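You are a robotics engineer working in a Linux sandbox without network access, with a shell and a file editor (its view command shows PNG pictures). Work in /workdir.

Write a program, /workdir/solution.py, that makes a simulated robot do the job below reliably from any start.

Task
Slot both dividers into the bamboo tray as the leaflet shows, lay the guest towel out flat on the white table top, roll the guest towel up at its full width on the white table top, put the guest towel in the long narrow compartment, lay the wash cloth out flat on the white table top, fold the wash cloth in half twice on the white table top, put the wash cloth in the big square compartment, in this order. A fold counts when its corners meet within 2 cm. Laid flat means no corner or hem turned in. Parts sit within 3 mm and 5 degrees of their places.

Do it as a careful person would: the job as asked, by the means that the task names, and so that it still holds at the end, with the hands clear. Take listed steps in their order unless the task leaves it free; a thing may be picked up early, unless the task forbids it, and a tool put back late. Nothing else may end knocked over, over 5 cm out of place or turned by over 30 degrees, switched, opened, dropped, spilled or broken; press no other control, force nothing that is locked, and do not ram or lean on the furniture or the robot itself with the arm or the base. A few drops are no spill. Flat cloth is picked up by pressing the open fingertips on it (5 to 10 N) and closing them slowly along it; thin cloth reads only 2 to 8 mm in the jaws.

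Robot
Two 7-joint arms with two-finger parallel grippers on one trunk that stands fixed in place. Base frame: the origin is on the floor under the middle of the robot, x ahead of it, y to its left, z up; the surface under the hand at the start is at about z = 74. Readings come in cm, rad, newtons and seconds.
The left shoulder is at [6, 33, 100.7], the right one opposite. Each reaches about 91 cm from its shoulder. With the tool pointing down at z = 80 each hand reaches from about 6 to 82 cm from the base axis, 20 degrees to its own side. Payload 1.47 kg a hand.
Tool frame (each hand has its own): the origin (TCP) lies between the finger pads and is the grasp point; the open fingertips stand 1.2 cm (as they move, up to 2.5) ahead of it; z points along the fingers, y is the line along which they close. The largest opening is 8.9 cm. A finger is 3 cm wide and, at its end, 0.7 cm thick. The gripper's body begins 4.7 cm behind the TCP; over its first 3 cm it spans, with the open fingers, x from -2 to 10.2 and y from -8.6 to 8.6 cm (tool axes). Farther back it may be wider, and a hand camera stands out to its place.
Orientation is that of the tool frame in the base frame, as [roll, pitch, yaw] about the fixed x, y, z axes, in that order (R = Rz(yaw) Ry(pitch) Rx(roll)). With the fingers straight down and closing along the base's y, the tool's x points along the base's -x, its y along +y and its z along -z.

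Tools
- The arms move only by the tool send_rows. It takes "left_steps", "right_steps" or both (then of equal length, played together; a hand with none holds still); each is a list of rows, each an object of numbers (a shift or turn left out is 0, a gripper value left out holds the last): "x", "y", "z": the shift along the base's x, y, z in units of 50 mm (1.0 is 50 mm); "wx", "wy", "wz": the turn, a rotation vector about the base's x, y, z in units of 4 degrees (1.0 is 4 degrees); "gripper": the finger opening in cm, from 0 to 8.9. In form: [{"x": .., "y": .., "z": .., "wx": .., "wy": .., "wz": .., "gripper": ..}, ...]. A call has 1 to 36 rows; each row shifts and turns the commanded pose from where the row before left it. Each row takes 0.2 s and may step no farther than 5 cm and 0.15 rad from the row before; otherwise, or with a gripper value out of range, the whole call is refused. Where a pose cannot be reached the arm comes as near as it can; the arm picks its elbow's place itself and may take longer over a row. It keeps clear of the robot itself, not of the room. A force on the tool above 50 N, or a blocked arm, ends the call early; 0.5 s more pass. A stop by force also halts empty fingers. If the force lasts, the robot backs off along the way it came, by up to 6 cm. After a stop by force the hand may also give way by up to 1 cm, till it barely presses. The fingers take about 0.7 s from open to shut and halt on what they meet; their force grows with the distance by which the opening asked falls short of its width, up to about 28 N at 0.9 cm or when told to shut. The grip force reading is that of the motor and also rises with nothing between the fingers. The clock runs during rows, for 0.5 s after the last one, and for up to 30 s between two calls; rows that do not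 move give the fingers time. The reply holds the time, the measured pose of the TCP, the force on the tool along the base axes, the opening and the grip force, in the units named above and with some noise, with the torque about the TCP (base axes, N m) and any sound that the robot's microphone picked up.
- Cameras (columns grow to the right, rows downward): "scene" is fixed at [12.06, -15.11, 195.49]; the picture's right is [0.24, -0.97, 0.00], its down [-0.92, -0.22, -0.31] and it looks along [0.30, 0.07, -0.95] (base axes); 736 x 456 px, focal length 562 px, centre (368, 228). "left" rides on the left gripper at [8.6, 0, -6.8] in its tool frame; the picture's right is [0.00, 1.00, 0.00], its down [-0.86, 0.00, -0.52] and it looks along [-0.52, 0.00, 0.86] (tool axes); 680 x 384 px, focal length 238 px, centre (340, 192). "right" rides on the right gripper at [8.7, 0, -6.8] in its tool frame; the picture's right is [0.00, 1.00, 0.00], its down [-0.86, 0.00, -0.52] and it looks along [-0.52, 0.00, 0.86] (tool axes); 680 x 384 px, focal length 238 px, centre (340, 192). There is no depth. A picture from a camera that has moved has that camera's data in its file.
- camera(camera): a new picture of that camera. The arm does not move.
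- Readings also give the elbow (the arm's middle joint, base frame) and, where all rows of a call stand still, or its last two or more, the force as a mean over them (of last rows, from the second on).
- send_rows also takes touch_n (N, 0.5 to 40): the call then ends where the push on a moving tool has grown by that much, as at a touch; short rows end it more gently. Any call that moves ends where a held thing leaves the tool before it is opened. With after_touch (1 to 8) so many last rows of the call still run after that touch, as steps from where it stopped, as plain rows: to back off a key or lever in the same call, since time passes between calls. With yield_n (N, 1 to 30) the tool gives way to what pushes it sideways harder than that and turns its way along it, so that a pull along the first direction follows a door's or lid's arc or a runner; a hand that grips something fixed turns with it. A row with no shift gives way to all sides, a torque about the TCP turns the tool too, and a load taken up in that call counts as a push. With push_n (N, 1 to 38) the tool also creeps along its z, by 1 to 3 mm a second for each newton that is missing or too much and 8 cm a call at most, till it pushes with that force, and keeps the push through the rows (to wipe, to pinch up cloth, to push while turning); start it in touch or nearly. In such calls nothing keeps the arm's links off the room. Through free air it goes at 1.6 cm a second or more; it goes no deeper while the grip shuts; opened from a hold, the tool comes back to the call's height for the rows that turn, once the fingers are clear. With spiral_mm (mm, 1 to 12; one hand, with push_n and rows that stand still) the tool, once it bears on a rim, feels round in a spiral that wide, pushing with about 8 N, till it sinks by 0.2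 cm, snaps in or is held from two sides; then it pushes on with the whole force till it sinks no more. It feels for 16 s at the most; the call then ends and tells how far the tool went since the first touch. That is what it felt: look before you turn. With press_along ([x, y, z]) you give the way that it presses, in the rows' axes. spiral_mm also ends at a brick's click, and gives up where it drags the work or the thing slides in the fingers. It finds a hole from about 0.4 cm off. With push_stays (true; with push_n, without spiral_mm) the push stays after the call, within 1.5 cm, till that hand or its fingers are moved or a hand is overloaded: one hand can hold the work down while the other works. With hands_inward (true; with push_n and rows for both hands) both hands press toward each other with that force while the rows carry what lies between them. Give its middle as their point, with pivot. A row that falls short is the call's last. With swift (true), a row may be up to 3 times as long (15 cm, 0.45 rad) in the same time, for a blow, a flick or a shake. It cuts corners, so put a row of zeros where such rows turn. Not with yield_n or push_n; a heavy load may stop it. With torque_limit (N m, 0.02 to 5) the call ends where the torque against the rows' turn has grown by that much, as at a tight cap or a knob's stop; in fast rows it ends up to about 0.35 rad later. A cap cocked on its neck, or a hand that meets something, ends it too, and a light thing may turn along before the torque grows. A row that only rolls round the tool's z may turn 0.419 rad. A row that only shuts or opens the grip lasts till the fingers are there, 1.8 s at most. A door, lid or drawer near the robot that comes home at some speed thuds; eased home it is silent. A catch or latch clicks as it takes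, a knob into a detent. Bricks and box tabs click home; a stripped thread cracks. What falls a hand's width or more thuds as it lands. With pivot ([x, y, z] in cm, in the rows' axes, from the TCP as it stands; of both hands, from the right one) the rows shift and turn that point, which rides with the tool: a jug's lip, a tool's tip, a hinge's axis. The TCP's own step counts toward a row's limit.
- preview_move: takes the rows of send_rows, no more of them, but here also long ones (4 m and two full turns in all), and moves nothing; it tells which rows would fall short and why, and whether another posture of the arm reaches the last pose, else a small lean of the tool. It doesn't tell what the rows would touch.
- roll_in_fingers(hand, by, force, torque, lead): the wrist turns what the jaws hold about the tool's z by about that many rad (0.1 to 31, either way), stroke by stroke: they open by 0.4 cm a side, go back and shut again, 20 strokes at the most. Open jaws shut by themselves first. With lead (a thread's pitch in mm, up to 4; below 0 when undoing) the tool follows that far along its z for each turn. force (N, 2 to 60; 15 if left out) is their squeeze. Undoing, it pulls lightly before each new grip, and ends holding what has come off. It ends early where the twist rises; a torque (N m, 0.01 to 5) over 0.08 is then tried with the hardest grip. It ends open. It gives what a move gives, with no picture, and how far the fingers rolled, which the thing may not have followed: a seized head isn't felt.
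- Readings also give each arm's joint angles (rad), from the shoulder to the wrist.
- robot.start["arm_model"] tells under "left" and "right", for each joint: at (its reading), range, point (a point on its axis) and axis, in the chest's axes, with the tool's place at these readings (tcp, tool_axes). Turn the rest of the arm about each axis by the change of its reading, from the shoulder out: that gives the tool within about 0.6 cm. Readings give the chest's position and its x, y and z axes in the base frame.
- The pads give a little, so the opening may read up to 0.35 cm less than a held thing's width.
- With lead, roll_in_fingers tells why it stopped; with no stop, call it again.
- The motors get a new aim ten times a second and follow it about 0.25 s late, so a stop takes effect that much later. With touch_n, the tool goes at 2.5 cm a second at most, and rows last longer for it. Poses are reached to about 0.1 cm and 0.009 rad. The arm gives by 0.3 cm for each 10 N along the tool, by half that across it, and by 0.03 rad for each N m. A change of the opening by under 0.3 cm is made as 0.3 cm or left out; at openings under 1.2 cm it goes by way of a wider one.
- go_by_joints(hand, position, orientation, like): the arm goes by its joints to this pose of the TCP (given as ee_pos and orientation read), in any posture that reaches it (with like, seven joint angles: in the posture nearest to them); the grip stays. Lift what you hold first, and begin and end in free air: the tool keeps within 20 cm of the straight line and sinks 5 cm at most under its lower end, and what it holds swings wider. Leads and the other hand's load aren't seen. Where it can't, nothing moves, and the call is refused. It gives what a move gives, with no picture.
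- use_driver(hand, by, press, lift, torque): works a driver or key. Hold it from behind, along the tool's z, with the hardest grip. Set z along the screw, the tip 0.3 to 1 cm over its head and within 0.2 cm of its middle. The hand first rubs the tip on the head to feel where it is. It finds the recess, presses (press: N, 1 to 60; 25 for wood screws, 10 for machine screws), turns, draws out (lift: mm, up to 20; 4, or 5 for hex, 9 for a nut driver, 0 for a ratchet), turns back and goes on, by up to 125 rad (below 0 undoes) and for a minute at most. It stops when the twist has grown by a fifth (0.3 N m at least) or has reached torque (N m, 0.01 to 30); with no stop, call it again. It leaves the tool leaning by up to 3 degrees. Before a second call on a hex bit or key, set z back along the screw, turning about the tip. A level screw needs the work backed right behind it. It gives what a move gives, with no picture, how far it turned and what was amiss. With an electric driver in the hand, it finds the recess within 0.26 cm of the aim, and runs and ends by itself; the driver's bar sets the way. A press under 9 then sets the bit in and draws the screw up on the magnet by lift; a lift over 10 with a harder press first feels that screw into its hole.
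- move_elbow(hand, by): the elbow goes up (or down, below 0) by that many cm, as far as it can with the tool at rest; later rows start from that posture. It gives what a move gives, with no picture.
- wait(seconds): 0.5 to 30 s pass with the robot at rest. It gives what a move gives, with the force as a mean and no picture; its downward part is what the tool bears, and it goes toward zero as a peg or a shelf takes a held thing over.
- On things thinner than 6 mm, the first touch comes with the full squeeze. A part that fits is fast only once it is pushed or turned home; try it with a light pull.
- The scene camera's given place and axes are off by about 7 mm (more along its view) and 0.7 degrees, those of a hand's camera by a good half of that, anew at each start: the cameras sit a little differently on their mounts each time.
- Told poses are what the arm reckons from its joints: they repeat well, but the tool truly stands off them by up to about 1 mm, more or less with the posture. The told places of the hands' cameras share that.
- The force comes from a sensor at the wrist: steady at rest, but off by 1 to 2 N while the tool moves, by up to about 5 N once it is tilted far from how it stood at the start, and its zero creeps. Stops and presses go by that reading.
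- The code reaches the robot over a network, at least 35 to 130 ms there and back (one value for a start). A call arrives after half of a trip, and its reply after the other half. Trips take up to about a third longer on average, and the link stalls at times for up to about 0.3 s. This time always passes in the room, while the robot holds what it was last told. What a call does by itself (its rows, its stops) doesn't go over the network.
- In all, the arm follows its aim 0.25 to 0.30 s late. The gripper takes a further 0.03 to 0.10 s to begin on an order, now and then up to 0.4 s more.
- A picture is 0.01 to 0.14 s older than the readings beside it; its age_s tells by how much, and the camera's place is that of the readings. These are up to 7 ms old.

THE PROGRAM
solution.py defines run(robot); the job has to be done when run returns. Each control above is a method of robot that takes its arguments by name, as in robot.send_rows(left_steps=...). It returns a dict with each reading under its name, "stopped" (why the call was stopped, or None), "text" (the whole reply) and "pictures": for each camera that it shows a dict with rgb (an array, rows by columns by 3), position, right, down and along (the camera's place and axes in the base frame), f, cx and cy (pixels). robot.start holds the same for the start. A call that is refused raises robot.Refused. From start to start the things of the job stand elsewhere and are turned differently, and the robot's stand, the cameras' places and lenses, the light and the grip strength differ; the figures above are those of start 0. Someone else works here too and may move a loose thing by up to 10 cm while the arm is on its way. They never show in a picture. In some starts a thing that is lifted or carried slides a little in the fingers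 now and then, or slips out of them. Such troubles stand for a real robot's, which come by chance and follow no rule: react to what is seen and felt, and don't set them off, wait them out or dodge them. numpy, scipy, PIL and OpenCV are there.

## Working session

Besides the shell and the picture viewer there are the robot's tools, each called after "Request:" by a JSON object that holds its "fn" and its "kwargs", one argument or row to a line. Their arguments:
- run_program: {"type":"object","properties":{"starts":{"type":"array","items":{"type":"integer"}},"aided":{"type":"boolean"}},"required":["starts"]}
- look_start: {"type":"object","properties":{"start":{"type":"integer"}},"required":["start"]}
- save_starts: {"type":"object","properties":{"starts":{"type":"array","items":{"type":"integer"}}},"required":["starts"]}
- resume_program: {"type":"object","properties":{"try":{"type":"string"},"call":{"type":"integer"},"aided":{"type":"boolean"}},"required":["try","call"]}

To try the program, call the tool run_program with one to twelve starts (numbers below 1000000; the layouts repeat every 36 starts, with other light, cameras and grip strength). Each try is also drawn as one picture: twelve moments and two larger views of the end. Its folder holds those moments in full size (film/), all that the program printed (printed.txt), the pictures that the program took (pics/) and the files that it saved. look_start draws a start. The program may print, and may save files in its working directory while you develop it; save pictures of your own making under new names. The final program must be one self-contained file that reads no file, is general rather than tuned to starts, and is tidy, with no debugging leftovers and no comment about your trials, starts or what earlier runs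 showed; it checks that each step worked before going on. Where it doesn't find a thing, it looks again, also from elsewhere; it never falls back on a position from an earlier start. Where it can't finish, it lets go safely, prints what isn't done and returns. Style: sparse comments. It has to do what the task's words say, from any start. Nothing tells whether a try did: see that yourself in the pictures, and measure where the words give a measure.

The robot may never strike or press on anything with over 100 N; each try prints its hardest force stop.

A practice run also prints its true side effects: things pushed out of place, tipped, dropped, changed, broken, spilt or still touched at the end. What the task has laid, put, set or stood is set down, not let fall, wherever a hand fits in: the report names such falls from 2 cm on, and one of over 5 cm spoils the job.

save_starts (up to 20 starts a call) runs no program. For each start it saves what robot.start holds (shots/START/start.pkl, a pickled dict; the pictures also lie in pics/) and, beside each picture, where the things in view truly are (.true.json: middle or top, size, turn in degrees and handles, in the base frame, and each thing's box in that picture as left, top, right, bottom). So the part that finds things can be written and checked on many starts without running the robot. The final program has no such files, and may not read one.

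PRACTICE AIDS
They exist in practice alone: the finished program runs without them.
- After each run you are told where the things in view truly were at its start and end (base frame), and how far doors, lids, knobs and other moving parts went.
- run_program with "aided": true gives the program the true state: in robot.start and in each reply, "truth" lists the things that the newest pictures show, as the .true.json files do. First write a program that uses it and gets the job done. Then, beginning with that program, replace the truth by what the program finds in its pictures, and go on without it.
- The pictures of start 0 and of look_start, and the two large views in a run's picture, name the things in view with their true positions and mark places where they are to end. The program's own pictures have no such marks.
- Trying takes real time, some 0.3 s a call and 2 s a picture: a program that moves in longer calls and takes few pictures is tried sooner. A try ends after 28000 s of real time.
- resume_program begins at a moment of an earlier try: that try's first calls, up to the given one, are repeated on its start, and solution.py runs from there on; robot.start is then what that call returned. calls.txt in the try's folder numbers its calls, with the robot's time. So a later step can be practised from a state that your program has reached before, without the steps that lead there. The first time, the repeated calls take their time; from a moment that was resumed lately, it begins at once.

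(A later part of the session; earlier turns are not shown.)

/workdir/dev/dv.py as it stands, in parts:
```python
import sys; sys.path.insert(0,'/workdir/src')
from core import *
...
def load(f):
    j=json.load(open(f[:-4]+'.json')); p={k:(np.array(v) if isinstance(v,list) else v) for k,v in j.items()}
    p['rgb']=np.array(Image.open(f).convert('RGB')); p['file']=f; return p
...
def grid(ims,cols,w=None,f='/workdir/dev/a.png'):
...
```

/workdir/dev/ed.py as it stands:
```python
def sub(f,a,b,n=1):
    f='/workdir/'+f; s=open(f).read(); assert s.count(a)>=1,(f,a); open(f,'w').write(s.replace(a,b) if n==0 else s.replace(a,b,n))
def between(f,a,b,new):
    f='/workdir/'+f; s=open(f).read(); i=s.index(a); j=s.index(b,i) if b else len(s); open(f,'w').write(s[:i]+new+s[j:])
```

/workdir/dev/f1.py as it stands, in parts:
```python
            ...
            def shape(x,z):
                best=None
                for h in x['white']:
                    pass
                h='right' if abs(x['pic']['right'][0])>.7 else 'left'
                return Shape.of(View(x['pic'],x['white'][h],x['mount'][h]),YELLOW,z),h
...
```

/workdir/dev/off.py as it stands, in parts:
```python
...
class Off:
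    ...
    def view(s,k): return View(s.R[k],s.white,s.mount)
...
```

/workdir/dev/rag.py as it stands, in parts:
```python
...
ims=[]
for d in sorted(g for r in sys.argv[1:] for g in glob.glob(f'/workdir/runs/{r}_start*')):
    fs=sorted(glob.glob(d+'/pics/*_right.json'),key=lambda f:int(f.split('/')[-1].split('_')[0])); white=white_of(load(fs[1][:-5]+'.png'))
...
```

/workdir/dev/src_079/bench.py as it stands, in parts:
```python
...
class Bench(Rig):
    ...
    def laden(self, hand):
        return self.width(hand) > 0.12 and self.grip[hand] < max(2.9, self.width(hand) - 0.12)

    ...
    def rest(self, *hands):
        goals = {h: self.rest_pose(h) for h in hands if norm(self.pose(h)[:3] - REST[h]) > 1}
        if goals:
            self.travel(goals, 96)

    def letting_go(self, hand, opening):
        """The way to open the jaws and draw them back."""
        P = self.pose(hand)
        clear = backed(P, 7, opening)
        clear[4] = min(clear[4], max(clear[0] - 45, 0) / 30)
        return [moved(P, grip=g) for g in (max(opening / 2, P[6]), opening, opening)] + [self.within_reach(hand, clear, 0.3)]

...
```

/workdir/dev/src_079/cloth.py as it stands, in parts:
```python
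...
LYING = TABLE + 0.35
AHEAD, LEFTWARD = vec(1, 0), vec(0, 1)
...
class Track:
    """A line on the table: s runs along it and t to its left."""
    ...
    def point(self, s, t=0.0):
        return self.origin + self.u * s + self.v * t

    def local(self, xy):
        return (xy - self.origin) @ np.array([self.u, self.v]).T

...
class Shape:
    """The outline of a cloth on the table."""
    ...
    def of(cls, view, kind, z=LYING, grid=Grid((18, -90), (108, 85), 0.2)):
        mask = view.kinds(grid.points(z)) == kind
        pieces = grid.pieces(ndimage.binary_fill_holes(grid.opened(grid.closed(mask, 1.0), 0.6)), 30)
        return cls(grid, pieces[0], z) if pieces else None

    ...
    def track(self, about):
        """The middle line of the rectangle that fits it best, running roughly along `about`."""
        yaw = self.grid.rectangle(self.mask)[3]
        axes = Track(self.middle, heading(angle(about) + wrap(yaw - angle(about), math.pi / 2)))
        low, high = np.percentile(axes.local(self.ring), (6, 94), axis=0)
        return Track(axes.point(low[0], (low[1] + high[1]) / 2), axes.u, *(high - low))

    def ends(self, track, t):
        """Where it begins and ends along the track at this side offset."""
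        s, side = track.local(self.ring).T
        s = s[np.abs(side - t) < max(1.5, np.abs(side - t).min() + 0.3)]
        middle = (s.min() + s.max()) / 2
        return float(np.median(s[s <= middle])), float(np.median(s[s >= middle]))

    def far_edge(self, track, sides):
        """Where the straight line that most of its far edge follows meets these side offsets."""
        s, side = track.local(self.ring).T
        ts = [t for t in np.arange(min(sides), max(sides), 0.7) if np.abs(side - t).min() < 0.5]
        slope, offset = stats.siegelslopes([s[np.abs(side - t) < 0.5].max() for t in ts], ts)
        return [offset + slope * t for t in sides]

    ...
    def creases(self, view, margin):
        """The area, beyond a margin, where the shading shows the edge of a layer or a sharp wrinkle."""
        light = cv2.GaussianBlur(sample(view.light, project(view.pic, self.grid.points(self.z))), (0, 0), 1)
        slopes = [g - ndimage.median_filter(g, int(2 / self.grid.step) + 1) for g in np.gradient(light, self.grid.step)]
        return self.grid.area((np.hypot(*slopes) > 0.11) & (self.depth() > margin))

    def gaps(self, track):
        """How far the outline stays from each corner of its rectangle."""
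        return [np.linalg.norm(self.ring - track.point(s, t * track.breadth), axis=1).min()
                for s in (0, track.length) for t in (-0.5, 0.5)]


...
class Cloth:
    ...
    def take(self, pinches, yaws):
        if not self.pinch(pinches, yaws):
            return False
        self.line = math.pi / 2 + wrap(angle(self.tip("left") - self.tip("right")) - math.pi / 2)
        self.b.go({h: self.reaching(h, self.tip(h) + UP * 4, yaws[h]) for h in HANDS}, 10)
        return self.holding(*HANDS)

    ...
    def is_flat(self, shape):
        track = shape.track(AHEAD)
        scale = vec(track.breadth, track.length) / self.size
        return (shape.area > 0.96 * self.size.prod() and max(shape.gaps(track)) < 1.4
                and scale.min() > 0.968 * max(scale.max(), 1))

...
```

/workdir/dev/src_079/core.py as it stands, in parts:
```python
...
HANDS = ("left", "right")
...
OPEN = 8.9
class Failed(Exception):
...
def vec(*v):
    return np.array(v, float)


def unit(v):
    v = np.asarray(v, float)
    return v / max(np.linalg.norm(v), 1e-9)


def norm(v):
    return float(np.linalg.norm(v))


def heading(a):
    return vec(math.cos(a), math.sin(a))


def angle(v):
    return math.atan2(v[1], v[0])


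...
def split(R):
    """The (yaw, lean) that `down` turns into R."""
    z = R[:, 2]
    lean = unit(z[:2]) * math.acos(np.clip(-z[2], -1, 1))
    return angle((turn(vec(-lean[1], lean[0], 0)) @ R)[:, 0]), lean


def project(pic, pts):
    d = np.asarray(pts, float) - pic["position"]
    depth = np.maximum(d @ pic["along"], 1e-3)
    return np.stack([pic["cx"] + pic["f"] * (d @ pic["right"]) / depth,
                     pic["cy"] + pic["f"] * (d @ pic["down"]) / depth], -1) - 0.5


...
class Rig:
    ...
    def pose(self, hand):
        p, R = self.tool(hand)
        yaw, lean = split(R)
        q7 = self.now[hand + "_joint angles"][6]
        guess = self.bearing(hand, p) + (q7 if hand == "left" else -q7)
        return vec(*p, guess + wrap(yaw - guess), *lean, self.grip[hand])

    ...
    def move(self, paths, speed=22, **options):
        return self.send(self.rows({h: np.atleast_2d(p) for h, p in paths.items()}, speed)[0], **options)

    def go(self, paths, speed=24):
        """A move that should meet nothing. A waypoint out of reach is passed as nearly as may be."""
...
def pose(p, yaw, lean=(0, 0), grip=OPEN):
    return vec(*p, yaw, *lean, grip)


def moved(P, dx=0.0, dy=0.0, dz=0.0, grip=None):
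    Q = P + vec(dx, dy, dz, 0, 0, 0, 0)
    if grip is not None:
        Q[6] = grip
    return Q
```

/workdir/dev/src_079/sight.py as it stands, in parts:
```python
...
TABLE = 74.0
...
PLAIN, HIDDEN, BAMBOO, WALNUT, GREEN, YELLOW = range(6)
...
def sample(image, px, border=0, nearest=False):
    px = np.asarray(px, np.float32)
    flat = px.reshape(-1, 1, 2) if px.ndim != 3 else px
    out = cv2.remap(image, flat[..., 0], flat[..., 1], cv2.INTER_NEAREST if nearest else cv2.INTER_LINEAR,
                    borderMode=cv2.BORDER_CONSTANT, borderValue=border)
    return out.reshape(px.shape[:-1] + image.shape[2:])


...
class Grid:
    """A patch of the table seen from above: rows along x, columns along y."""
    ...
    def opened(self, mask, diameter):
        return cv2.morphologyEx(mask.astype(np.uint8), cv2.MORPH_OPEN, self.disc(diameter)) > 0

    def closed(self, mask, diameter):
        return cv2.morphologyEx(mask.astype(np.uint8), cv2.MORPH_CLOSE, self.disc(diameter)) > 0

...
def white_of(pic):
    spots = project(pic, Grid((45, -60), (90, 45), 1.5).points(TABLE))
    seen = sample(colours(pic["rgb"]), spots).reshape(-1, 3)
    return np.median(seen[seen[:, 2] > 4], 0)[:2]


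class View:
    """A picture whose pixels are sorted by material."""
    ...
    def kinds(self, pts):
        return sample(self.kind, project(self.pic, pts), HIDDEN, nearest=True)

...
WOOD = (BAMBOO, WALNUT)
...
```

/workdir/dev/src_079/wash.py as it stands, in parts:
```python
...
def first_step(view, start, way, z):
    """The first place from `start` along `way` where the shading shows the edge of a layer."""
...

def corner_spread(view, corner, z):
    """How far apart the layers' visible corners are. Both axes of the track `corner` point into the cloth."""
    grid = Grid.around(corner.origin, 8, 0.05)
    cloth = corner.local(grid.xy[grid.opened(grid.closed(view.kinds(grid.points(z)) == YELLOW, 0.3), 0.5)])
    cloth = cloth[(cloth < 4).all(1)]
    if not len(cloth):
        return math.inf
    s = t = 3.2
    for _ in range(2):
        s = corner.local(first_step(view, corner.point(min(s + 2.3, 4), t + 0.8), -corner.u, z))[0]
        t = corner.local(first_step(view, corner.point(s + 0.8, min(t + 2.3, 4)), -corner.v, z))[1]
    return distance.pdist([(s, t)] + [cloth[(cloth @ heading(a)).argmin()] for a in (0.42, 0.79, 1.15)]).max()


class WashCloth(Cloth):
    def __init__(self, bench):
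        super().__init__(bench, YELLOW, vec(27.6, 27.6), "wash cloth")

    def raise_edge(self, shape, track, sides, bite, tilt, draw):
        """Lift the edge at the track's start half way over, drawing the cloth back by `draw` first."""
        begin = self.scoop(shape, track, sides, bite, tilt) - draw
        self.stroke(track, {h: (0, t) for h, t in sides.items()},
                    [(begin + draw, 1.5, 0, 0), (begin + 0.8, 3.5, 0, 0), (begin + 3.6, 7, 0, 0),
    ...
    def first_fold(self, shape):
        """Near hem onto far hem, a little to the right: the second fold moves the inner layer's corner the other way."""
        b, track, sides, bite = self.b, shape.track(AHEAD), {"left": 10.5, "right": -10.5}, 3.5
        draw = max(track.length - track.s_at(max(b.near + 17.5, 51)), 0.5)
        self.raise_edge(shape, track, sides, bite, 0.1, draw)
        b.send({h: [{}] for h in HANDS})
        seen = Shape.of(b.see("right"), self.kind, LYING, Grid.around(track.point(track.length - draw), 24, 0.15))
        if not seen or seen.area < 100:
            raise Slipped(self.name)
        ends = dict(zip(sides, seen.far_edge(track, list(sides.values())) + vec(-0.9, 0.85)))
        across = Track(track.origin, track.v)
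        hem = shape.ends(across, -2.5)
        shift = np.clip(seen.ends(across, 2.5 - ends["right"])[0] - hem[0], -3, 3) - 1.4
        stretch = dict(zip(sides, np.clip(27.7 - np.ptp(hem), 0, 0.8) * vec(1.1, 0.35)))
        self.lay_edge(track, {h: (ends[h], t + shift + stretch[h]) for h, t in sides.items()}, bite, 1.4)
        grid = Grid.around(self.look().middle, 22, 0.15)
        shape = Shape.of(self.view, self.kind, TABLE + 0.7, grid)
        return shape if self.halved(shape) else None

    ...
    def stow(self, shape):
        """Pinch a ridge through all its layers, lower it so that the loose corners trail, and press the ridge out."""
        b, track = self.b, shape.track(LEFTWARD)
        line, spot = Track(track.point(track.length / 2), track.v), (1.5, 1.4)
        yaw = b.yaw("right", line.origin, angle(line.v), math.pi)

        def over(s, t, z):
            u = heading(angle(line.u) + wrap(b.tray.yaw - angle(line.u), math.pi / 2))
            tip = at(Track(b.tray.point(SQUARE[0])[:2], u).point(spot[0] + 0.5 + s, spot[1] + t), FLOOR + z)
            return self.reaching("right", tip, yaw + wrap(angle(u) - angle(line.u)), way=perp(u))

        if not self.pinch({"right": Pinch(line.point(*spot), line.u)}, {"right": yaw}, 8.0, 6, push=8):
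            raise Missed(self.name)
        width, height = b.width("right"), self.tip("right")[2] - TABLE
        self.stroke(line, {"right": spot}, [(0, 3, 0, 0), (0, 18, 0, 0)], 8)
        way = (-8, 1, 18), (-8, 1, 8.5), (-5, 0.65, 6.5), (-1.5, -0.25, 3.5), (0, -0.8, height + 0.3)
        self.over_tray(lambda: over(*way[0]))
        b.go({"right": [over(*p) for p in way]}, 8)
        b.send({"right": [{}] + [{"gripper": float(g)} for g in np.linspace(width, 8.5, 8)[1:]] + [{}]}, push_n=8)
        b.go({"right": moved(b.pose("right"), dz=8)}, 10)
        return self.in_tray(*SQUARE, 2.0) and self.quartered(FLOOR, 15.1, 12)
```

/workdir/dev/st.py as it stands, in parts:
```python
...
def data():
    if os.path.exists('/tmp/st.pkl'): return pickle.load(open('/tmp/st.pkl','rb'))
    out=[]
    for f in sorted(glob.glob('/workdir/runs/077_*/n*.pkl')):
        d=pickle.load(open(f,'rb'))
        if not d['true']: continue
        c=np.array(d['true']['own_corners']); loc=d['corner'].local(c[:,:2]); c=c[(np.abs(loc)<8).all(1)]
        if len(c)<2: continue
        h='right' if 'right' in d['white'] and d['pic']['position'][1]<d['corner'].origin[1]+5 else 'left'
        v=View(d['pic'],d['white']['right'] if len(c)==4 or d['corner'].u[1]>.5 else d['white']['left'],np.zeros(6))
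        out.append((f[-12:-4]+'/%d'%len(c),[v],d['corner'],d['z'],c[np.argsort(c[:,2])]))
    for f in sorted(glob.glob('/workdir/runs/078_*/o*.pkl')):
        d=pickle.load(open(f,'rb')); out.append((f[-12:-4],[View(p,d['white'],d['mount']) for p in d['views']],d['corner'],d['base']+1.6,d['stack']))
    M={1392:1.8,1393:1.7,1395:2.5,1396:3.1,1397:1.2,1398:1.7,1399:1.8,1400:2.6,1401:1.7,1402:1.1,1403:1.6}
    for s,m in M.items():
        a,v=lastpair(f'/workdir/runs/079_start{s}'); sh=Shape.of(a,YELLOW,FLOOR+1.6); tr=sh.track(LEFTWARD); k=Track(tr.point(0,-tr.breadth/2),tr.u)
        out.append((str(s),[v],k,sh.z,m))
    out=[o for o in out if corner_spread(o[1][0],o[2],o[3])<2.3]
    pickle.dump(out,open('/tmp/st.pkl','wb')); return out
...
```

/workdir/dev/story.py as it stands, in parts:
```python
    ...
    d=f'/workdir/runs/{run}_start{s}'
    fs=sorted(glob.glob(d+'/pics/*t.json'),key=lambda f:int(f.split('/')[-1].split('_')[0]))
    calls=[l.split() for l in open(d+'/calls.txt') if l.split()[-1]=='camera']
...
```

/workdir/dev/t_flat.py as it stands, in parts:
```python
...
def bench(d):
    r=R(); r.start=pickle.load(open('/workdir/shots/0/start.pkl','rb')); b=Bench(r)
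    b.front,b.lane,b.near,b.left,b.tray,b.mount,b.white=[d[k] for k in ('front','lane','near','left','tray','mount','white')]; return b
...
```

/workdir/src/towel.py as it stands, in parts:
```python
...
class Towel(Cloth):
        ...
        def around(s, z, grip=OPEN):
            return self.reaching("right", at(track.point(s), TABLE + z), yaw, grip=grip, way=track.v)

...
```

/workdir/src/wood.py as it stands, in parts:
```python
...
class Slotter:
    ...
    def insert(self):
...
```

View /workdir/dev/a.png

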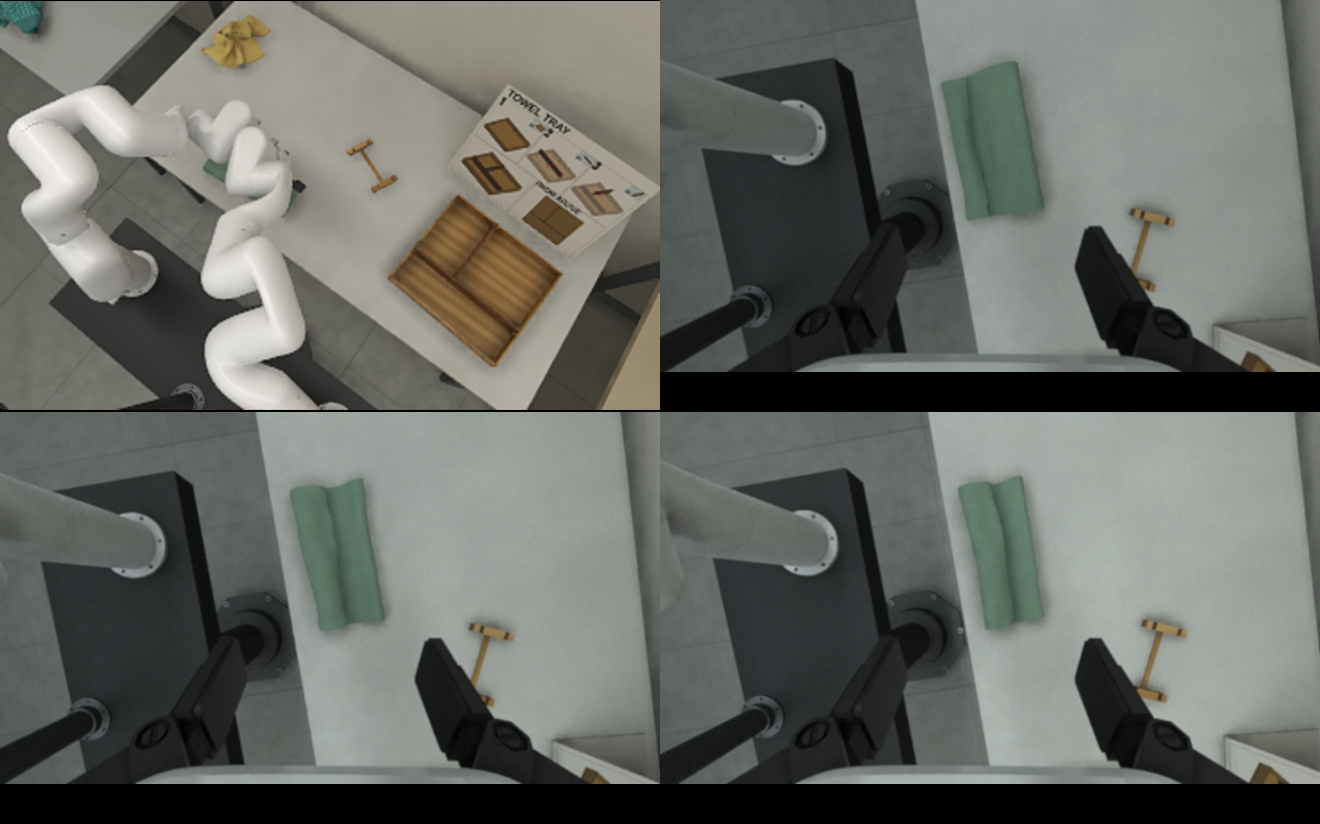

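```bash
cd /workdir; cat > dev/ff.py <<'E'
import sys; sys.path[:0]=['/workdir/src','/workdir/dev']
from dv import load, grid
from wash import *
import glob,json
ims=[]
for d in sorted(g for r in sys.argv[1:] for g in glob.glob(f'/workdir/runs/{r}_start*')):
    fs=sorted(glob.glob(d+'/pics/*t.json'),key=lambda f:int(f.split('/')[-1].split('_')[0])); js=[json.load(open(f)) for f in fs]
    W={h:white_of(load([f for f in fs if h in f][1][:-5]+'.png')) for h in HANDS}; V=lambda i:View(load(fs[i][:-5]+'.png'),W['left' if 'left' in fs[i] else 'right'],np.zeros(6))
    for i in range(60,len(fs)-2):
        if js[i]['position'][2]<118 or not 85<js[i-1]['position'][2]<97 or 'right' not in fs[i-1] or js[i-2]['position'][2]<118: continue
        v=V(i); sh=Shape.of(v,YELLOW,TABLE+.7,Grid((25,-20),(80,55),.15))
        if not sh: continue
        tr=sh.track(AHEAD)
        if not(11<tr.length<17 and 25<tr.breadth<31): continue
        cr=sh.creases(v,2.3); r=l=-1
        if abs(js[i+1]['position'][2]-93.2)<.3 and 'right' in fs[i+1]:
            r=corner_spread(V(i+1),Track(tr.point(tr.length,-tr.breadth/2),tr.v),sh.z)
            if abs(js[i+2]['position'][2]-93.2)<.3 and 'left' in fs[i+2]: l=corner_spread(V(i+2),Track(tr.point(tr.length,tr.breadth/2),-tr.u),sh.z)
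        S,T=np.meshgrid(np.arange(tr.length+2,-2,-.125),np.arange(17,-17,-.125),indexing='ij'); P=np.insert(tr.origin+S[...,None]*tr.u+T[...,None]*tr.v,2,sh.z,-1)
        im=sample(v.pic['rgb'],project(v.pic,P)).astype(float); im=np.clip((im*(225/np.percentile(im,92))-120)*1.7+100,0,255).astype(np.uint8)
        ok=0<=l<1.9
        cv2.putText(im,d[-4:]+' %.1fx%.1f c%.0f r%.1f l%.1f'%(tr.length,tr.breadth,cr,r,l),(3,im.shape[0]-30),0,.45,(0,110,0) if ok else (255,0,0),1); ims.append((ok,im))
print(len(ims),sum(o for o,_ in ims)); grid([i for _,i in sorted(ims,key=lambda r:r[0])],5,272)
E
python3 dev/ff.py 079
```

```text
13 7
```

View /workdir/dev/a.png

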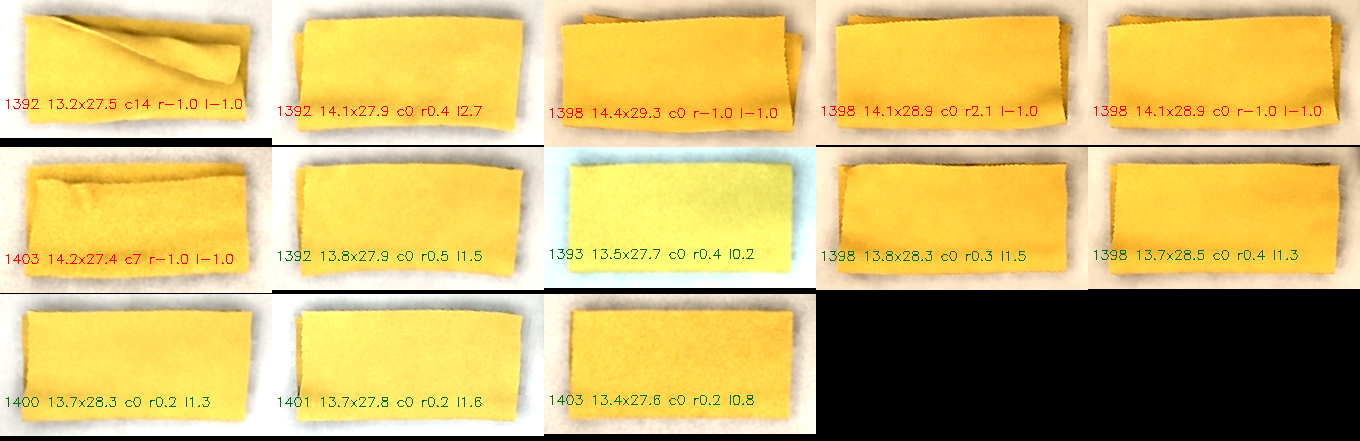

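```bash
cd /workdir; cat > dev/mf.py <<'E'
import sys; sys.path[:0]=['/workdir/src','/workdir/dev']
from dv import load, grid
from wash import *
import glob,json
ims=[]
for d in [f'/workdir/runs/{sys.argv[1]}_start{s}' for s in sys.argv[2:]]:
    fs=sorted(glob.glob(d+'/pics/*t.json'),key=lambda f:int(f.split('/')[-1].split('_')[0])); js=[json.load(open(f)) for f in fs]
    W={h:white_of(load([f for f in fs if h in f][1][:-5]+'.png')) for h in HANDS}; V=lambda i:View(load(fs[i][:-5]+'.png'),W['left' if 'left' in fs[i] else 'right'],np.zeros(6))
    for i in range(60,len(fs)-2):
        if js[i]['position'][2]<118 or not 85<js[i-1]['position'][2]<97 or 'right' not in fs[i-1] or js[i-2]['position'][2]<118: continue
        sh=Shape.of(V(i-2),YELLOW,LYING,Grid((25,-20),(85,55),.15))
        if not sh or sh.area<700: continue
        tr=sh.track(AHEAD); v=V(i-1)
        seen=Shape.of(v,YELLOW,LYING,Grid.around(tr.point(tr.length-3),24,.15)); ends=seen.far_edge(tr,[10.5,-10.5]); across=Track(tr.origin,tr.v); hem=sh.ends(across,-2.5)
        print(d[-4:],fs[i-1][-14:],tr.origin.round(1),'%.0f'%math.degrees(angle(tr.u)),np.round(ends,1),np.round(hem,1),np.round(seen.ends(across,2.5-ends[1]-.85),1))
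        for j in (i-2,i-1,i):
            v=V(j); S,T=np.meshgrid(np.arange(32,-3,-.16),np.arange(19,-19,-.16),indexing='ij'); P=np.insert(tr.origin+S[...,None]*tr.u+T[...,None]*tr.v,2,LYING,-1)
            im=sample(v.pic['rgb'],project(v.pic,P)); im=np.clip(im*(225/np.percentile(im,92)),0,255).astype(np.uint8)
            for t in (-13.8,13.8): im[::4,int((19-t)/.16)]=(255,0,0)
            for s in ((ends[0],10.5),(ends[1],-10.5)): cv2.circle(im,(int((19-s[1])/.16),int((32-s[0])/.16)),2,(0,0,255),-1)
            ims.append(im)
grid(ims,6,238)
E
python3 dev/mf.py 079 1398 1392
```

```text
1398 600_right.json [39.4 24. ] 3 [12.8 12.5] [-14.   13.9] [-13.7  14.6]
1398 730_right.json [37.8 27.7] -5 [14.5 15. ] [-13.9  13.9] [-4.8  8.7]
1398 809_right.json [39.5 24.2] 2 [12.6 13.2] [-14.   13.8] [-4.9  9.4]
1398 920_right.json [40.2 21.8] 6 [11.7 11.5] [-14.1  13.8] [-13.3  14.7]
1392 725_right.json [36.4 19.3] -2 [15.  14.8] [-13.3  13.6] [-12.   13.1]
1392 874_right.json [35.5 19.5] -4 [15.7 15.4] [-13.4  13.2] [-13.5  13. ]
1392 985_right.json [36.5 19. ] 4 [15.1 15. ] [-13.1  13.3] [-13.6  13.2]
```

View /workdir/dev/a.png

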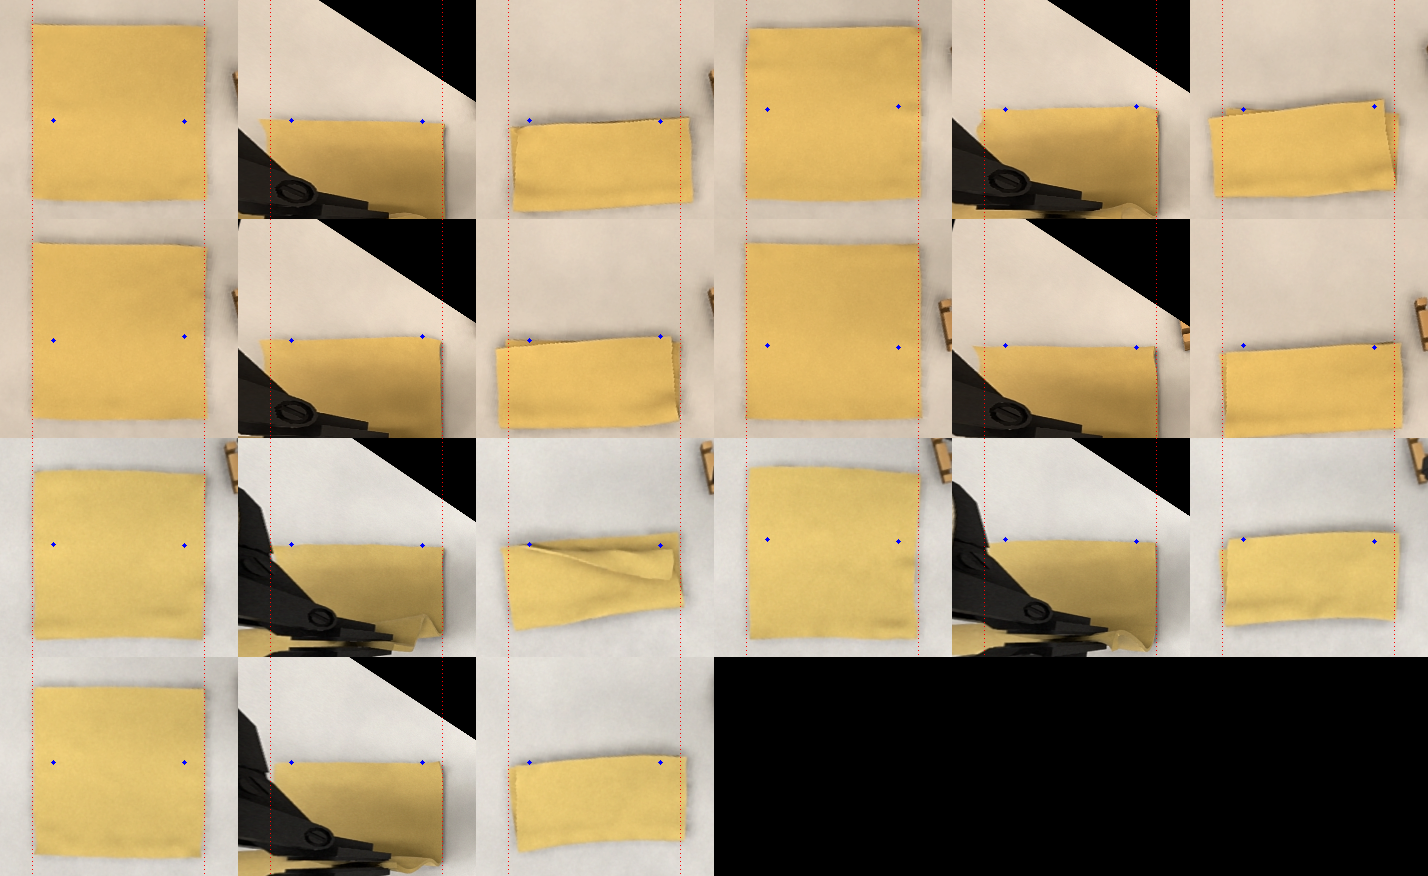

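```bash
cd /workdir; grep -h STOWED runs/078_*/log.txt | cut -c1-170 | awk '{$1="";print}' | sort -k3,4 | cut -c1-160
```

```text
 295s] STOWED K 0 True 1.7>2.1 w 1.8 14.2x13.5 top 4.1 ds [-0.2 -0.5 0.5 0.2] dt [ 0.3 0.3 -0.3 0.1] img 2
 314s] STOWED K 0 True 1.7>1.6 w 1.87 13.9x13.3 top 4.6 ds [-0.1 -0.1 0.1 -0.1] dt [ 0.8 0.1 -0.1 -0. ] img 2
 331s] STOWED K 0 True 2.3>2.9 w 2.16 14.4x13.7 top 3.6 ds [ 0.2 0.4 -0.4 0. ] dt [-0.1 -0.7 0.7 0. ] img 2
 378s] STOWED K 0 True 1.8>2.0 w 2.08 14.0x14.0 top 3.1 ds [-0.3 -0.3 0.3 -0. ] dt [ 0.6 0.1 -0.1 0.2] img 2
 590s] STOWED K 0 True 1.8>1.5 w 2.08 14.3x13.6 top 3.5 ds [ 0.3 0.2 -0.2 0.3] dt [ 0.5 -0. 0. 0.6] img 4
 650s] STOWED K 0 True 1.8>1.8 w 2.04 14.1x13.7 top 3.7 ds [-0.8 -0.5 0.5 -0. ] dt [ 0.5 0.2 -0.2 0.1] img 5
 706s] STOWED K 0 True 2.3>2.8 w 2.35 14.6x14.1 top 3.9 ds [-0.2 0.2 -0.2 0.2] dt [ 0.5 -0.6 0.6 0.2] img 5
 358s] STOWED K 1 True 2.2>1.7 w 2.08 14.3x13.4 top 4.3 ds [-0.2 -0.2 0.2 0.8] dt [ 0.3 0.3 -0.3 -0.6] img 3
 381s] STOWED K 1 True 1.1>1.5 w 2.48 14.1x13.4 top 4.4 ds [ 0.1 -0.2 0.2 -0. ] dt [ 1. 0.2 -0.2 -0.1] img 3
 395s] STOWED K 1 True 1.7>4.1 w 2.22 14.3x12.6 top 5.1 ds [ 0.9 -0.1 0.1 0.1] dt [ 2.5 0.2 -0.2 -0.1] img 3
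 329s] STOWED L 0 True 1.6>1.6 w 2.05 14.3x13.2 top 4.1 ds [-0.6 -0.5 0.5 -0.1] dt [ 0.6 0.6 -0.6 0.2] img 2
 378s] STOWED L 0 True 1.4>1.6 w 2.26 14.4x13.5 top 3.5 ds [-0.1 0.1 -0.1 0.1] dt [ 0.6 -0. 0. -0. ] img 2
 412s] STOWED L 0 True 1.2>2.1 w 1.95 14.0x14.1 top 3.4 ds [ 0.3 -0.3 0.3 0.4] dt [-0.4 0.1 -0.1 0.2] img 2
 446s] STOWED L 0 True 1.7>1.6 w 2.23 14.1x13.0 top 4.0 ds [-0.3 -0.3 0.3 0.2] dt [ 0.6 0.2 -0.2 -0.2] img 2
 676s] STOWED L 0 True 1.3>1.7 w 2.12 14.7x13.4 top 3.9 ds [-0.1 0.3 -0.3 0.1] dt [-0. -0.5 0.5 0.2] img 5
 700s] STOWED L 0 True 1.8>1.9 w 2.11 14.3x13.3 top 4.4 ds [ 0.1 -0.1 0.1 0. ] dt [ 0. 0.2 -0.2 0.2] img 5
 333s] STOWED L 1 True 2.1>2.3 w 2.3 13.9x13.5 top 3.6 ds [-0.2 0.1 -0.1 0.3] dt [-0.1 -0.1 0.1 -0.2] img 3
 355s] STOWED L 1 True 1.6>2.3 w 2.22 14.3x13.0 top 5.1 ds [ 0.1 -0.1 0.1 0.2] dt [ 0.8 0.1 -0.1 -0.4] img 3
 368s] STOWED L 1 False 2.9>4.1 w 2.23 14.8x11.9 top 4.8 ds [-0.4 0.3 -0.3 1. ] dt [ 0.1 -0.2 0.2 0.1] img 3
 417s] STOWED L 1 True 2.0>2.3 w 2.08 14.2x13.7 top 4.1 ds [-0.2 0. -0. 0.3] dt [-0.3 0. -0. -0.1] img 3
 627s] STOWED L 1 False 1.5>1.6 w 2.2 14.8x12.1 top 4.8 ds [-0. 0. -0. 0.] dt [-0.2 -0.2 0.2 -0.1] img 5
 688s] STOWED L 1 True 1.8>1.9 w 2.32 14.0x13.2 top 4.9 ds [-0.2 -0.1 0.1 -0. ] dt [-0.3 0.1 -0.1 -0. ] img 6
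 742s] STOWED L 1 True 2.8>3.7 w 2.24 14.5x13.4 top 3.7 ds [-0.3 0.3 -0.3 0.4] dt [-0.2 -0.3 0.3 -0.2] img 6
 316s] STOWED M 0 True 2.9>3.9 w 1.84 14.3x13.4 top 4.5 ds [-0.4 0. -0. 0.7] dt [-0.7 -0.2 0.2 -0.5] img 2
 318s] STOWED M 0 True 2.3>2.2 w 2.0 14.5x13.5 top 3.9 ds [-0.1 -0.2 0.2 -0.1] dt [ 0.3 0.2 -0.2 0.3] img 2
 342s] STOWED M 0 True 1.3>1.1 w 2.11 13.9x14.0 top 3.1 ds [ 0.2 -0.2 0.2 -0.3] dt [ 0.1 0.1 -0.1 0. ] img 2
 354s] STOWED M 0 True 1.7>1.7 w 1.91 14.2x13.3 top 4.6 ds [-0.4 -0.2 0.2 0.1] dt [ 1.1 0.2 -0.2 0. ] img 2
 368s] STOWED M 1 True 1.6>1.8 w 2.16 14.5x12.7 top 4.4 ds [ 0.3 0. -0. 0.1] dt [-0.2 -0.2 0.2 0.4] img 3
 420s] STOWED M 1 True 1.6>2.6 w 2.18 14.3x13.3 top 3.7 ds [-0.1 0.1 -0.1 0.8] dt [ 0.1 -0. 0. -0.2] img 3
 451s] STOWED M 1 True 2.1>1.7 w 2.23 14.0x13.8 top 3.6 ds [-0.4 -0. 0. -0.1] dt [ 1.4 -0.1 0.1 -0.2] img 3
 484s] STOWED M 1 False 1.6>1.6 w 2.52 13.8x12.9 top 5.1 ds [-0.4 -0.2 0.2 -0.4] dt [-0.2 0.2 -0.2 -0.3] img 3
 714s] STOWED M 1 True 1.7>1.8 w 2.38 14.5x13.3 top 4.4 ds [ 0.2 0.1 -0.1 -0.2] dt [-0.2 -0.2 0.2 0.4] img 6
 741s] STOWED M 1 False 1.9>1.7 w 2.23 14.3x12.7 top 5.5 ds [-0.1 -0.1 0.1 -0.1] dt [ 0.5 0.2 -0.2 -0.2] img 6
```

```bash
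cd /workdir; cat dev/ed.py; sed -n 140,333p src/sight.py | head -5; grep -n "withdraw\|put_down" src/*.py
```

```text
def sub(f,a,b,n=1):
    f='/workdir/'+f; s=open(f).read(); assert s.count(a)>=1,(f,a); open(f,'w').write(s.replace(a,b) if n==0 else s.replace(a,b,n))
def between(f,a,b,new):
    f='/workdir/'+f; s=open(f).read(); i=s.index(a); j=s.index(b,i) if b else len(s); open(f,'w').write(s[:i]+new+s[j:])
    def point(self, local):
        return self.p + np.asarray(local, float) @ self.R.T

    def corners(self):
        return self.point(self.SIGNS * self.size / 2)
src/bench.py:111:    def withdraw(self, hand, opening):
src/bench.py:124:    def put_down(self, hand):
src/bench.py:131:        self.withdraw(hand, self.width(hand) + 2.5)
src/bench.py:136:                self.put_down(hand)
src/cloth.py:447:            b.withdraw(hand, max(b.width(hand) + 1, 5))
```

```bash
cd /workdir; grep -h "PH hang\|PH land\|STOWED" runs/078_start138[0346]/log.txt | cut -c1-130 | head -36
```

```text
[136 310s] PH hang s [4.7 6.2 5.2 5. ] t [1.6 2.8 5.3 4.4] z [-6.3 -4.9 -3.5 -2. ]
[139 318s] PH land s [5.  6.5 5.6 5.3] t [5.4 5.3 6.2 4.7] z [-1.5 -0.9 -0.2  0.2]
[145 329s] STOWED L 0 True 1.6>1.6 w 2.05 14.3x13.2 top 4.1 ds [-0.6 -0.5  0.5 -0.1] dt [ 0.6  0.6 -0.6  0.2] img 2
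[160 352s] PH hang s [3.9 5.5 4.7 4.2] t [1.4 2.4 3.2 2.7] z [-5.4 -3.9 -4.  -1.9]
[163 357s] PH land s [4.1 5.8 4.9 4.2] t [4.5 4.3 5.  3.3] z [-1.4 -0.8 -0.1  0.3]
[169 368s] STOWED M 1 True 1.6>1.8 w 2.16 14.5x12.7 top 4.4 ds [ 0.3  0.  -0.   0.1] dt [-0.2 -0.2  0.2  0.4] img 3
[177 428s] PH hang s [4.2 5.7 6.  4.6] t [1.5 2.4 2.9 3.9] z [-6.  -5.3 -4.7 -3.6]
[180 436s] PH land s [5.3 6.1 6.1 4.5] t [4.7 5.5 5.8 5.6] z [-1.2 -0.5  0.1  0.6]
[186 446s] STOWED L 0 True 1.7>1.6 w 2.23 14.1x13.0 top 4.0 ds [-0.3 -0.3  0.3  0.2] dt [ 0.6  0.2 -0.2 -0.2] img 2
[201 470s] PH hang s [3.6 4.2 4.5 3.2] t [1.3 2.4 2.9 3.1] z [-4.9 -4.3 -4.  -3.3]
[204 475s] PH land s [4.  4.5 4.  3.1] t [3.6 4.1 4.8 4.4] z [-1.3 -0.5 -0.1  0.4]
[210 484s] STOWED M 1 False 1.6>1.6 w 2.52 13.8x12.9 top 5.1 ds [-0.4 -0.2  0.2 -0.4] dt [-0.2  0.2 -0.2 -0.3] img 3
[139 323s] PH hang s [4.1 5.  5.  4.4] t [0.7 3.2 3.9 3.7] z [-6.2 -4.1 -3.9 -3.2]
[142 331s] PH land s [4.6 5.6 5.3 4.4] t [5.1 4.9 5.2 5. ] z [-1.5 -0.6  0.1  0.4]
[148 342s] STOWED M 0 True 1.3>1.1 w 2.11 13.9x14.0 top 3.1 ds [ 0.2 -0.2  0.2 -0.3] dt [ 0.1  0.1 -0.1  0. ] img 2
[163 365s] PH hang s [4.2 5.1 5.1 4.5] t [-2.3  0.3  1.   1.4] z [-5.1 -4.8 -4.8 -4.2]
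[166 370s] PH land s [4.3 5.4 4.8 4.2] t [3.3 4.1 4.9 4.3] z [-1.8 -1.2 -0.6 -0.1]
[172 381s] STOWED K 1 True 1.1>1.5 w 2.48 14.1x13.4 top 4.4 ds [ 0.1 -0.2  0.2 -0. ] dt [ 1.   0.2 -0.2 -0.1] img 3
[293 688s] PH hang s [4.5 5.  5.4 3.3] t [-0.6 -0.4  1.2  1.2] z [-6.  -5.3 -4.4 -5.9]
[296 696s] PH land s [5.  5.3 5.5 3.4] t [5.  5.3 4.6 5.8] z [-1.6 -1.1 -0.5  0.1]
[302 706s] STOWED K 0 True 2.3>2.8 w 2.35 14.6x14.1 top 3.9 ds [-0.2  0.2 -0.2  0.2] dt [ 0.5 -0.6  0.6  0.2] img 5
[317 729s] PH hang s [5.  4.9 5.9 2.5] t [2.1 2.6 3.1 4.5] z [-6.3 -5.9 -3.6 -4.4]
[320 734s] PH land s [4.9 4.3 5.6 2.2] t [5.9 6.4 5.1 6.3] z [-1.5 -1.1 -0.4  0.4]
[326 742s] STOWED L 1 True 2.8>3.7 w 2.24 14.5x13.4 top 3.7 ds [-0.3  0.3 -0.3  0.4] dt [-0.2 -0.3  0.3 -0.2] img 6
[148 356s] PH hang s [4.7 5.6 6.1 4.5] t [0.7 2.8 3.6 4.1] z [-5.9 -4.8 -4.  -3.2]
[151 366s] PH land s [4.9 5.4 5.5 3.8] t [5.6 5.9 6.2 6.2] z [-1.3 -0.8 -0.2  0.6]
[157 378s] STOWED L 0 True 1.4>1.6 w 2.26 14.4x13.5 top 3.5 ds [-0.1  0.1 -0.1  0.1] dt [ 0.6 -0.   0.  -0. ] img 2
[172 404s] PH hang s [3.9 4.6 5.1 2. ] t [0.7 1.9 3.  5.5] z [-5.9 -5.3 -4.4 -2.6]
[175 409s] PH land s [4.2 4.5 4.8 2.1] t [5.1 5.6 5.8 6.1] z [-1.3 -0.8 -0.2  0.6]
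[181 420s] STOWED M 1 True 1.6>2.6 w 2.18 14.3x13.3 top 3.7 ds [-0.1  0.1 -0.1  0.8] dt [ 0.1 -0.   0.  -0.2] img 3
```

```bash
cd /workdir; cat > dev/fl.py <<'E'
import sys; sys.path[:0]=['/workdir/src','/workdir/dev']
from dv import load, grid
from wash import *
import glob,json
ims=[]
for d in [f'/workdir/runs/{sys.argv[1]}_start{s}' for s in sys.argv[2:]]:
    fs=sorted(glob.glob(d+'/pics/*t.json'),key=lambda f:int(f.split('/')[-1].split('_')[0])); js=[json.load(open(f)) for f in fs]
    W={h:white_of(load([f for f in fs if h in f][1][:-5]+'.png')) for h in HANDS}; V=lambda i:View(load(fs[i][:-5]+'.png'),W['left' if 'left' in fs[i] else 'right'],np.zeros(6))
    for i in range(30,len(fs)-2):
        if js[i]['position'][2]<118 or 'right' not in fs[i]: continue
        v=V(i)
        for kind,size in ((GREEN,vec(27.6,39.6)),(YELLOW,vec(27.6,27.6))):
            sh=Shape.of(v,kind,LYING,Grid((22,-20),(95,60),.2))
            if not sh or sh.area<.93*size.prod(): continue
            tr=sh.track(AHEAD); sc=vec(tr.breadth,tr.length)/size
            fo=np.isin(v.kinds(np.insert(sh.ring+(sh.ring-sh.middle)*.06,2,LYING,-1)),(*WOOD,GREEN+YELLOW-kind)).mean()
            why=''.join(c for c,bad in zip('AGSUF',(sh.area<.96*size.prod(),max(sh.gaps(tr))>1.4,sc.min()<.968*max(sc.max(),1),abs(tr.u[1])>.22,fo>.01)) if bad)
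            print(d[-4:],fs[i].split('/')[-1][:4],'gy'[kind-4],'%.2f g%.1f'%(sh.area/size.prod(),max(sh.gaps(tr))),np.round(sc,3),'x%.1f o%.1f y%.1f'%(sh.ring[:,0].min(),tr.origin[0],sh.middle[1]),'u%.2f'%tr.u[1],why)
E
python3 dev/fl.py 079 1403 1398 1393 1396
```

```text
1403 348_ g 0.94 g1.3 [1.39 0.69] x41.3 o41.4 y26.7 u0.01 AS
1403 556_ g 0.96 g1.0 [0.99 0.97] x36.1 o36.4 y22.1 u0.01 
1403 745_ g 0.96 g0.6 [0.98 0.97] x36.0 o36.3 y22.4 u0.00 
1403 979_ g 0.96 g1.0 [0.98 0.98] x36.5 o36.7 y21.3 u-0.03 A
1403 1210 g 0.96 g0.8 [1.4  0.69] x39.0 o39.1 y28.6 u-0.01 AS
1403 1239 g 0.97 g0.7 [0.99 0.97] x39.5 o39.8 y22.6 u-0.05 
1403 1358 y 0.97 g0.7 [0.98 0.98] x35.0 o35.9 y21.0 u-0.07 
1403 1466 y 0.96 g1.2 [0.99 0.97] x36.4 o36.5 y21.0 u-0.03 
1398 362_ y 0.98 g1.4 [1.02 0.99] x31.4 o40.1 y27.5 u-0.69 GSU
1398 380_ y 1.02 g0.6 [1.01 1.01] x34.8 o35.7 y24.5 u-0.06 
1398 522_ y 1.01 g0.8 [1.01 1.  ] x38.3 o38.8 y25.9 u-0.05 
1398 593_ y 1.02 g0.6 [1.   1.01] x38.9 o39.4 y24.8 u0.05 
1398 709_ y 1.00 g1.0 [1.01 0.99] x37.8 o38.3 y26.5 u-0.06 
1398 723_ y 1.01 g0.9 [1.01 1.  ] x37.2 o37.9 y26.5 u-0.08 
1398 801_ y 1.02 g0.7 [1.   1.01] x39.1 o39.5 y24.8 u0.04 
1398 898_ y 0.99 g3.5 [1.01 1.  ] x36.0 o37.2 y23.3 u-0.09 G
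1398 912_ y 1.03 g0.6 [1.01 1.01] x39.1 o40.2 y23.3 u0.11 
1393 339_ y 1.00 g0.7 [0.99 0.99] x39.4 o39.5 y10.4 u0.01 
1393 454_ y 0.99 g0.4 [0.99 0.99] x36.4 o36.7 y10.8 u0.01 
1393 521_ y 0.95 g3.3 [1.   0.97] x38.6 o40.0 y12.4 u-0.12 AG
1393 535_ y 0.99 g0.8 [1.   0.99] x36.0 o36.2 y9.8 u-0.02 
1396 325_ y 0.95 g2.7 [1.04 0.99] x32.5 o40.0 y3.5 u-0.67 AGSU
1396 342_ y 1.04 g0.8 [1.02 1.02] x38.3 o38.4 y1.3 u0.00 
1396 428_ y 1.05 g0.7 [1.03 1.02] x37.0 o37.5 y2.1 u0.04 
1396 515_ y 0.94 g2.9 [1.01 1.01] x36.3 o38.8 y-0.7 u0.20 AG
1396 532_ y 1.06 g0.5 [1.03 1.02] x39.9 o40.1 y1.4 u-0.03 
```

```bash
cd /workdir; cat > /tmp/e.py <<'E'
import sys; sys.path.insert(0,'/workdir/dev')
from ed import *
between('src/wash.py','def corner_spread','class WashCloth','''def outline_steps(mask, axis):
    """Where the mask's near edge steps outward as the rows go on: there a layer's corner peeps out."""
    mask = ndimage.binary_opening(mask, np.ones((6, 2)))
    edge = ndimage.median_filter(np.where(mask.any(1), axis[mask.argmax(1)], axis[-1]), 5)
    level = ndimage.uniform_filter1d(edge, 5)
    drop = np.roll(level, 4) - np.roll(level, -4)
    drop -= np.maximum(ndimage.median_filter(drop, 41), 0)
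    found = (drop > 0.2) & (drop < 1.2) & (drop == ndimage.maximum_filter1d(drop, 11)) & (np.abs(axis - 1.5) < 3)
    return [vec(axis[i], edge[i + 4]) + 0.1 for i in np.flatnonzero(found) if edge[i + 4] < 4]


def corner_spread(view, corner, z):
    """How far apart the layers' visible corners are. Both axes of the track `corner` point into the cloth."""
    grid = Grid((-5, -5), (6, 6), 0.05)
    mask = view.kinds(np.insert(corner.origin + grid.xy @ np.array([corner.u, corner.v]), 2, z, -1)) == YELLOW
    cloth = grid.xy[grid.opened(grid.closed(mask, 0.3), 0.5) & (grid.xy < 4).all(-1)]
    if not len(cloth):
        return math.inf
    s = t = 3.2
    for _ in range(2):
        s = corner.local(first_step(view, corner.point(min(s + 2.3, 4), t + 0.8), -corner.u, z))[0]
        t = corner.local(first_step(view, corner.point(s + 0.8, min(t + 2.3, 4)), -corner.v, z))[1]
    outermost, axis = [cloth[(cloth @ heading(a)).argmin()] for a in (0.42, 0.79, 1.15)], grid.xy[:, 0, 0]
    peeping = outline_steps(mask, axis) + [p[::-1] for p in outline_steps(mask.T, axis)]
    return distance.pdist([(s, t)] + outermost + peeping).max()


''')
sub('src/wash.py','hem = shape.ends(across, -2.5)','hem = shape.ends(across, -2.8)')
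sub('src/wash.py','seen.ends(across, 2.5 - ends["right"])[0]','seen.ends(across, 3.5 - ends["right"])[0]')
sub('src/wash.py','way = (-8, 1, 18), (-8, 1, 8.5), (-5, 0.65, 6.5), (-1.5, -0.25, 3.5), (0, -0.8, height + 0.3)','way = (-8, 1.3, 18), (-8, 1.3, 8.5), (-5, 0.85, 6.5), (-1.5, -0.2, 3.5), (0, -0.85, height + 0.3)')
sub('src/cloth.py','shape.area > 0.96 * self.size.prod()','shape.area > 0.95 * self.size.prod()')
sub('src/cloth.py','0.968 * max(scale.max(), 1))','0.968 * max(scale.max(), 0.99))')
between('src/bench.py','    def withdraw(','    def put_down','''    def make_room(self, hand):
        """Free a blocked arm: the other hand gives way if it is near, and the elbow goes up."""
        other = HANDS[hand == "left"]
        P = moved(self.pose(other), grip=max(self.grip[other], 5))
        gap = (P - self.pose(hand))[:2]
        if norm(gap) < 30:
            self.move({other: [P, moved(P, *unit(gap) * 3, 1), moved(P, *unit(gap) * 8, 8)]}, 8)
        self.take(self.robot.move_elbow(hand=hand, by=10))

    def withdraw(self, hand, opening):
        """Let go and go to rest."""
        blocked = False
        for _ in range(7):
            try:
                if blocked:
                    self.make_room(hand)
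                if self.pose(hand)[2] < 96 or self.laden(hand):
                    self.go({hand: self.letting_go(hand, min(opening, OPEN))}, 12)
                return self.rest(hand)
            except (Slipped, Blocked) as reason:
                blocked = isinstance(reason, Blocked)
        raise Failed(f"the {hand} arm is stuck")

''')
E
python3 /tmp/e.py; cd dev; python3 - <<'E'
from st import *
for n,vs,k,z,tr in data():
    mx=tr if np.isscalar(tr) else distance.pdist(tr[:,:2]).max(); cs=corner_spread(vs[0],k,z)
    if (cs<1.9)!=(mx<=2.0): print(n,'%.2f %.2f'%(mx,cs))
print(sum(corner_spread(vs[0],k,z)<1.9 for n,vs,k,z,tr in data()),len(data()))
E
cd ..; sed -i 's/2.5-ends\[1\]-.85/3.5-ends[1]-.85/; s/across,-2.5/across,-2.8/' dev/mf.py; python3 dev/mf.py 079 1398 1392 1403 1400 1401 1393
```

```text
1358/n02/2 1.98 2.05
1360/n09/4 2.33 1.53
1361/n03/4 1.87 1.90
1364/n02/2 1.94 2.15
1367/n05/4 1.71 1.97
1380/o03 1.82 1.92
1381/o03 4.06 1.66
1382/o02 2.12 1.88
1382/o06 1.84 2.00
1385/o03 2.30 1.64
1391/o05 1.88 2.11
1400 2.60 1.61
68 88
1398 600_right.json [39.4 24. ] 3 [12.8 12.5] [-14.   13.9] [-13.8  14.4]
1398 730_right.json [37.8 27.7] -5 [14.5 15. ] [-13.9  13.9] [-13.8  14.5]
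1398 809_right.json [39.5 24.2] 2 [12.6 13.2] [-13.9  13.8] [-13.2  14.9]
1398 920_right.json [40.2 21.8] 6 [11.7 11.5] [-14.   13.8] [-13.4  14.6]
1392 725_right.json [36.4 19.3] -2 [15.  14.8] [-13.3  13.5] [-13.6  13. ]
1392 874_right.json [35.5 19.5] -4 [15.7 15.4] [-13.4  13.2] [-13.6  12.5]
1392 985_right.json [36.5 19. ] 4 [15.1 15. ] [-13.1  13.3] [-13.7  13.3]
1403 365_right.json [35.9 21.9] -4 [16.  15.9] [-13.3  13.4] [-13.2  13.5]
1403 473_right.json [36.5 21.5] -2 [15.  15.2] [-13.1  13.8] [-13.2  14.3]
1400 565_right.json [39.2 19.7] -3 [12.6 12.5] [-13.8  13.8] [-13.1  14.8]
1401 618_right.json [39.7 20.1] -3 [11.7 11.7] [-13.6  13.6] [-13.1  14.7]
1393 543_right.json [36.1 10.3] -2 [15.5 16.1] [-13.5  13.8] [-14.3  12. ]
```

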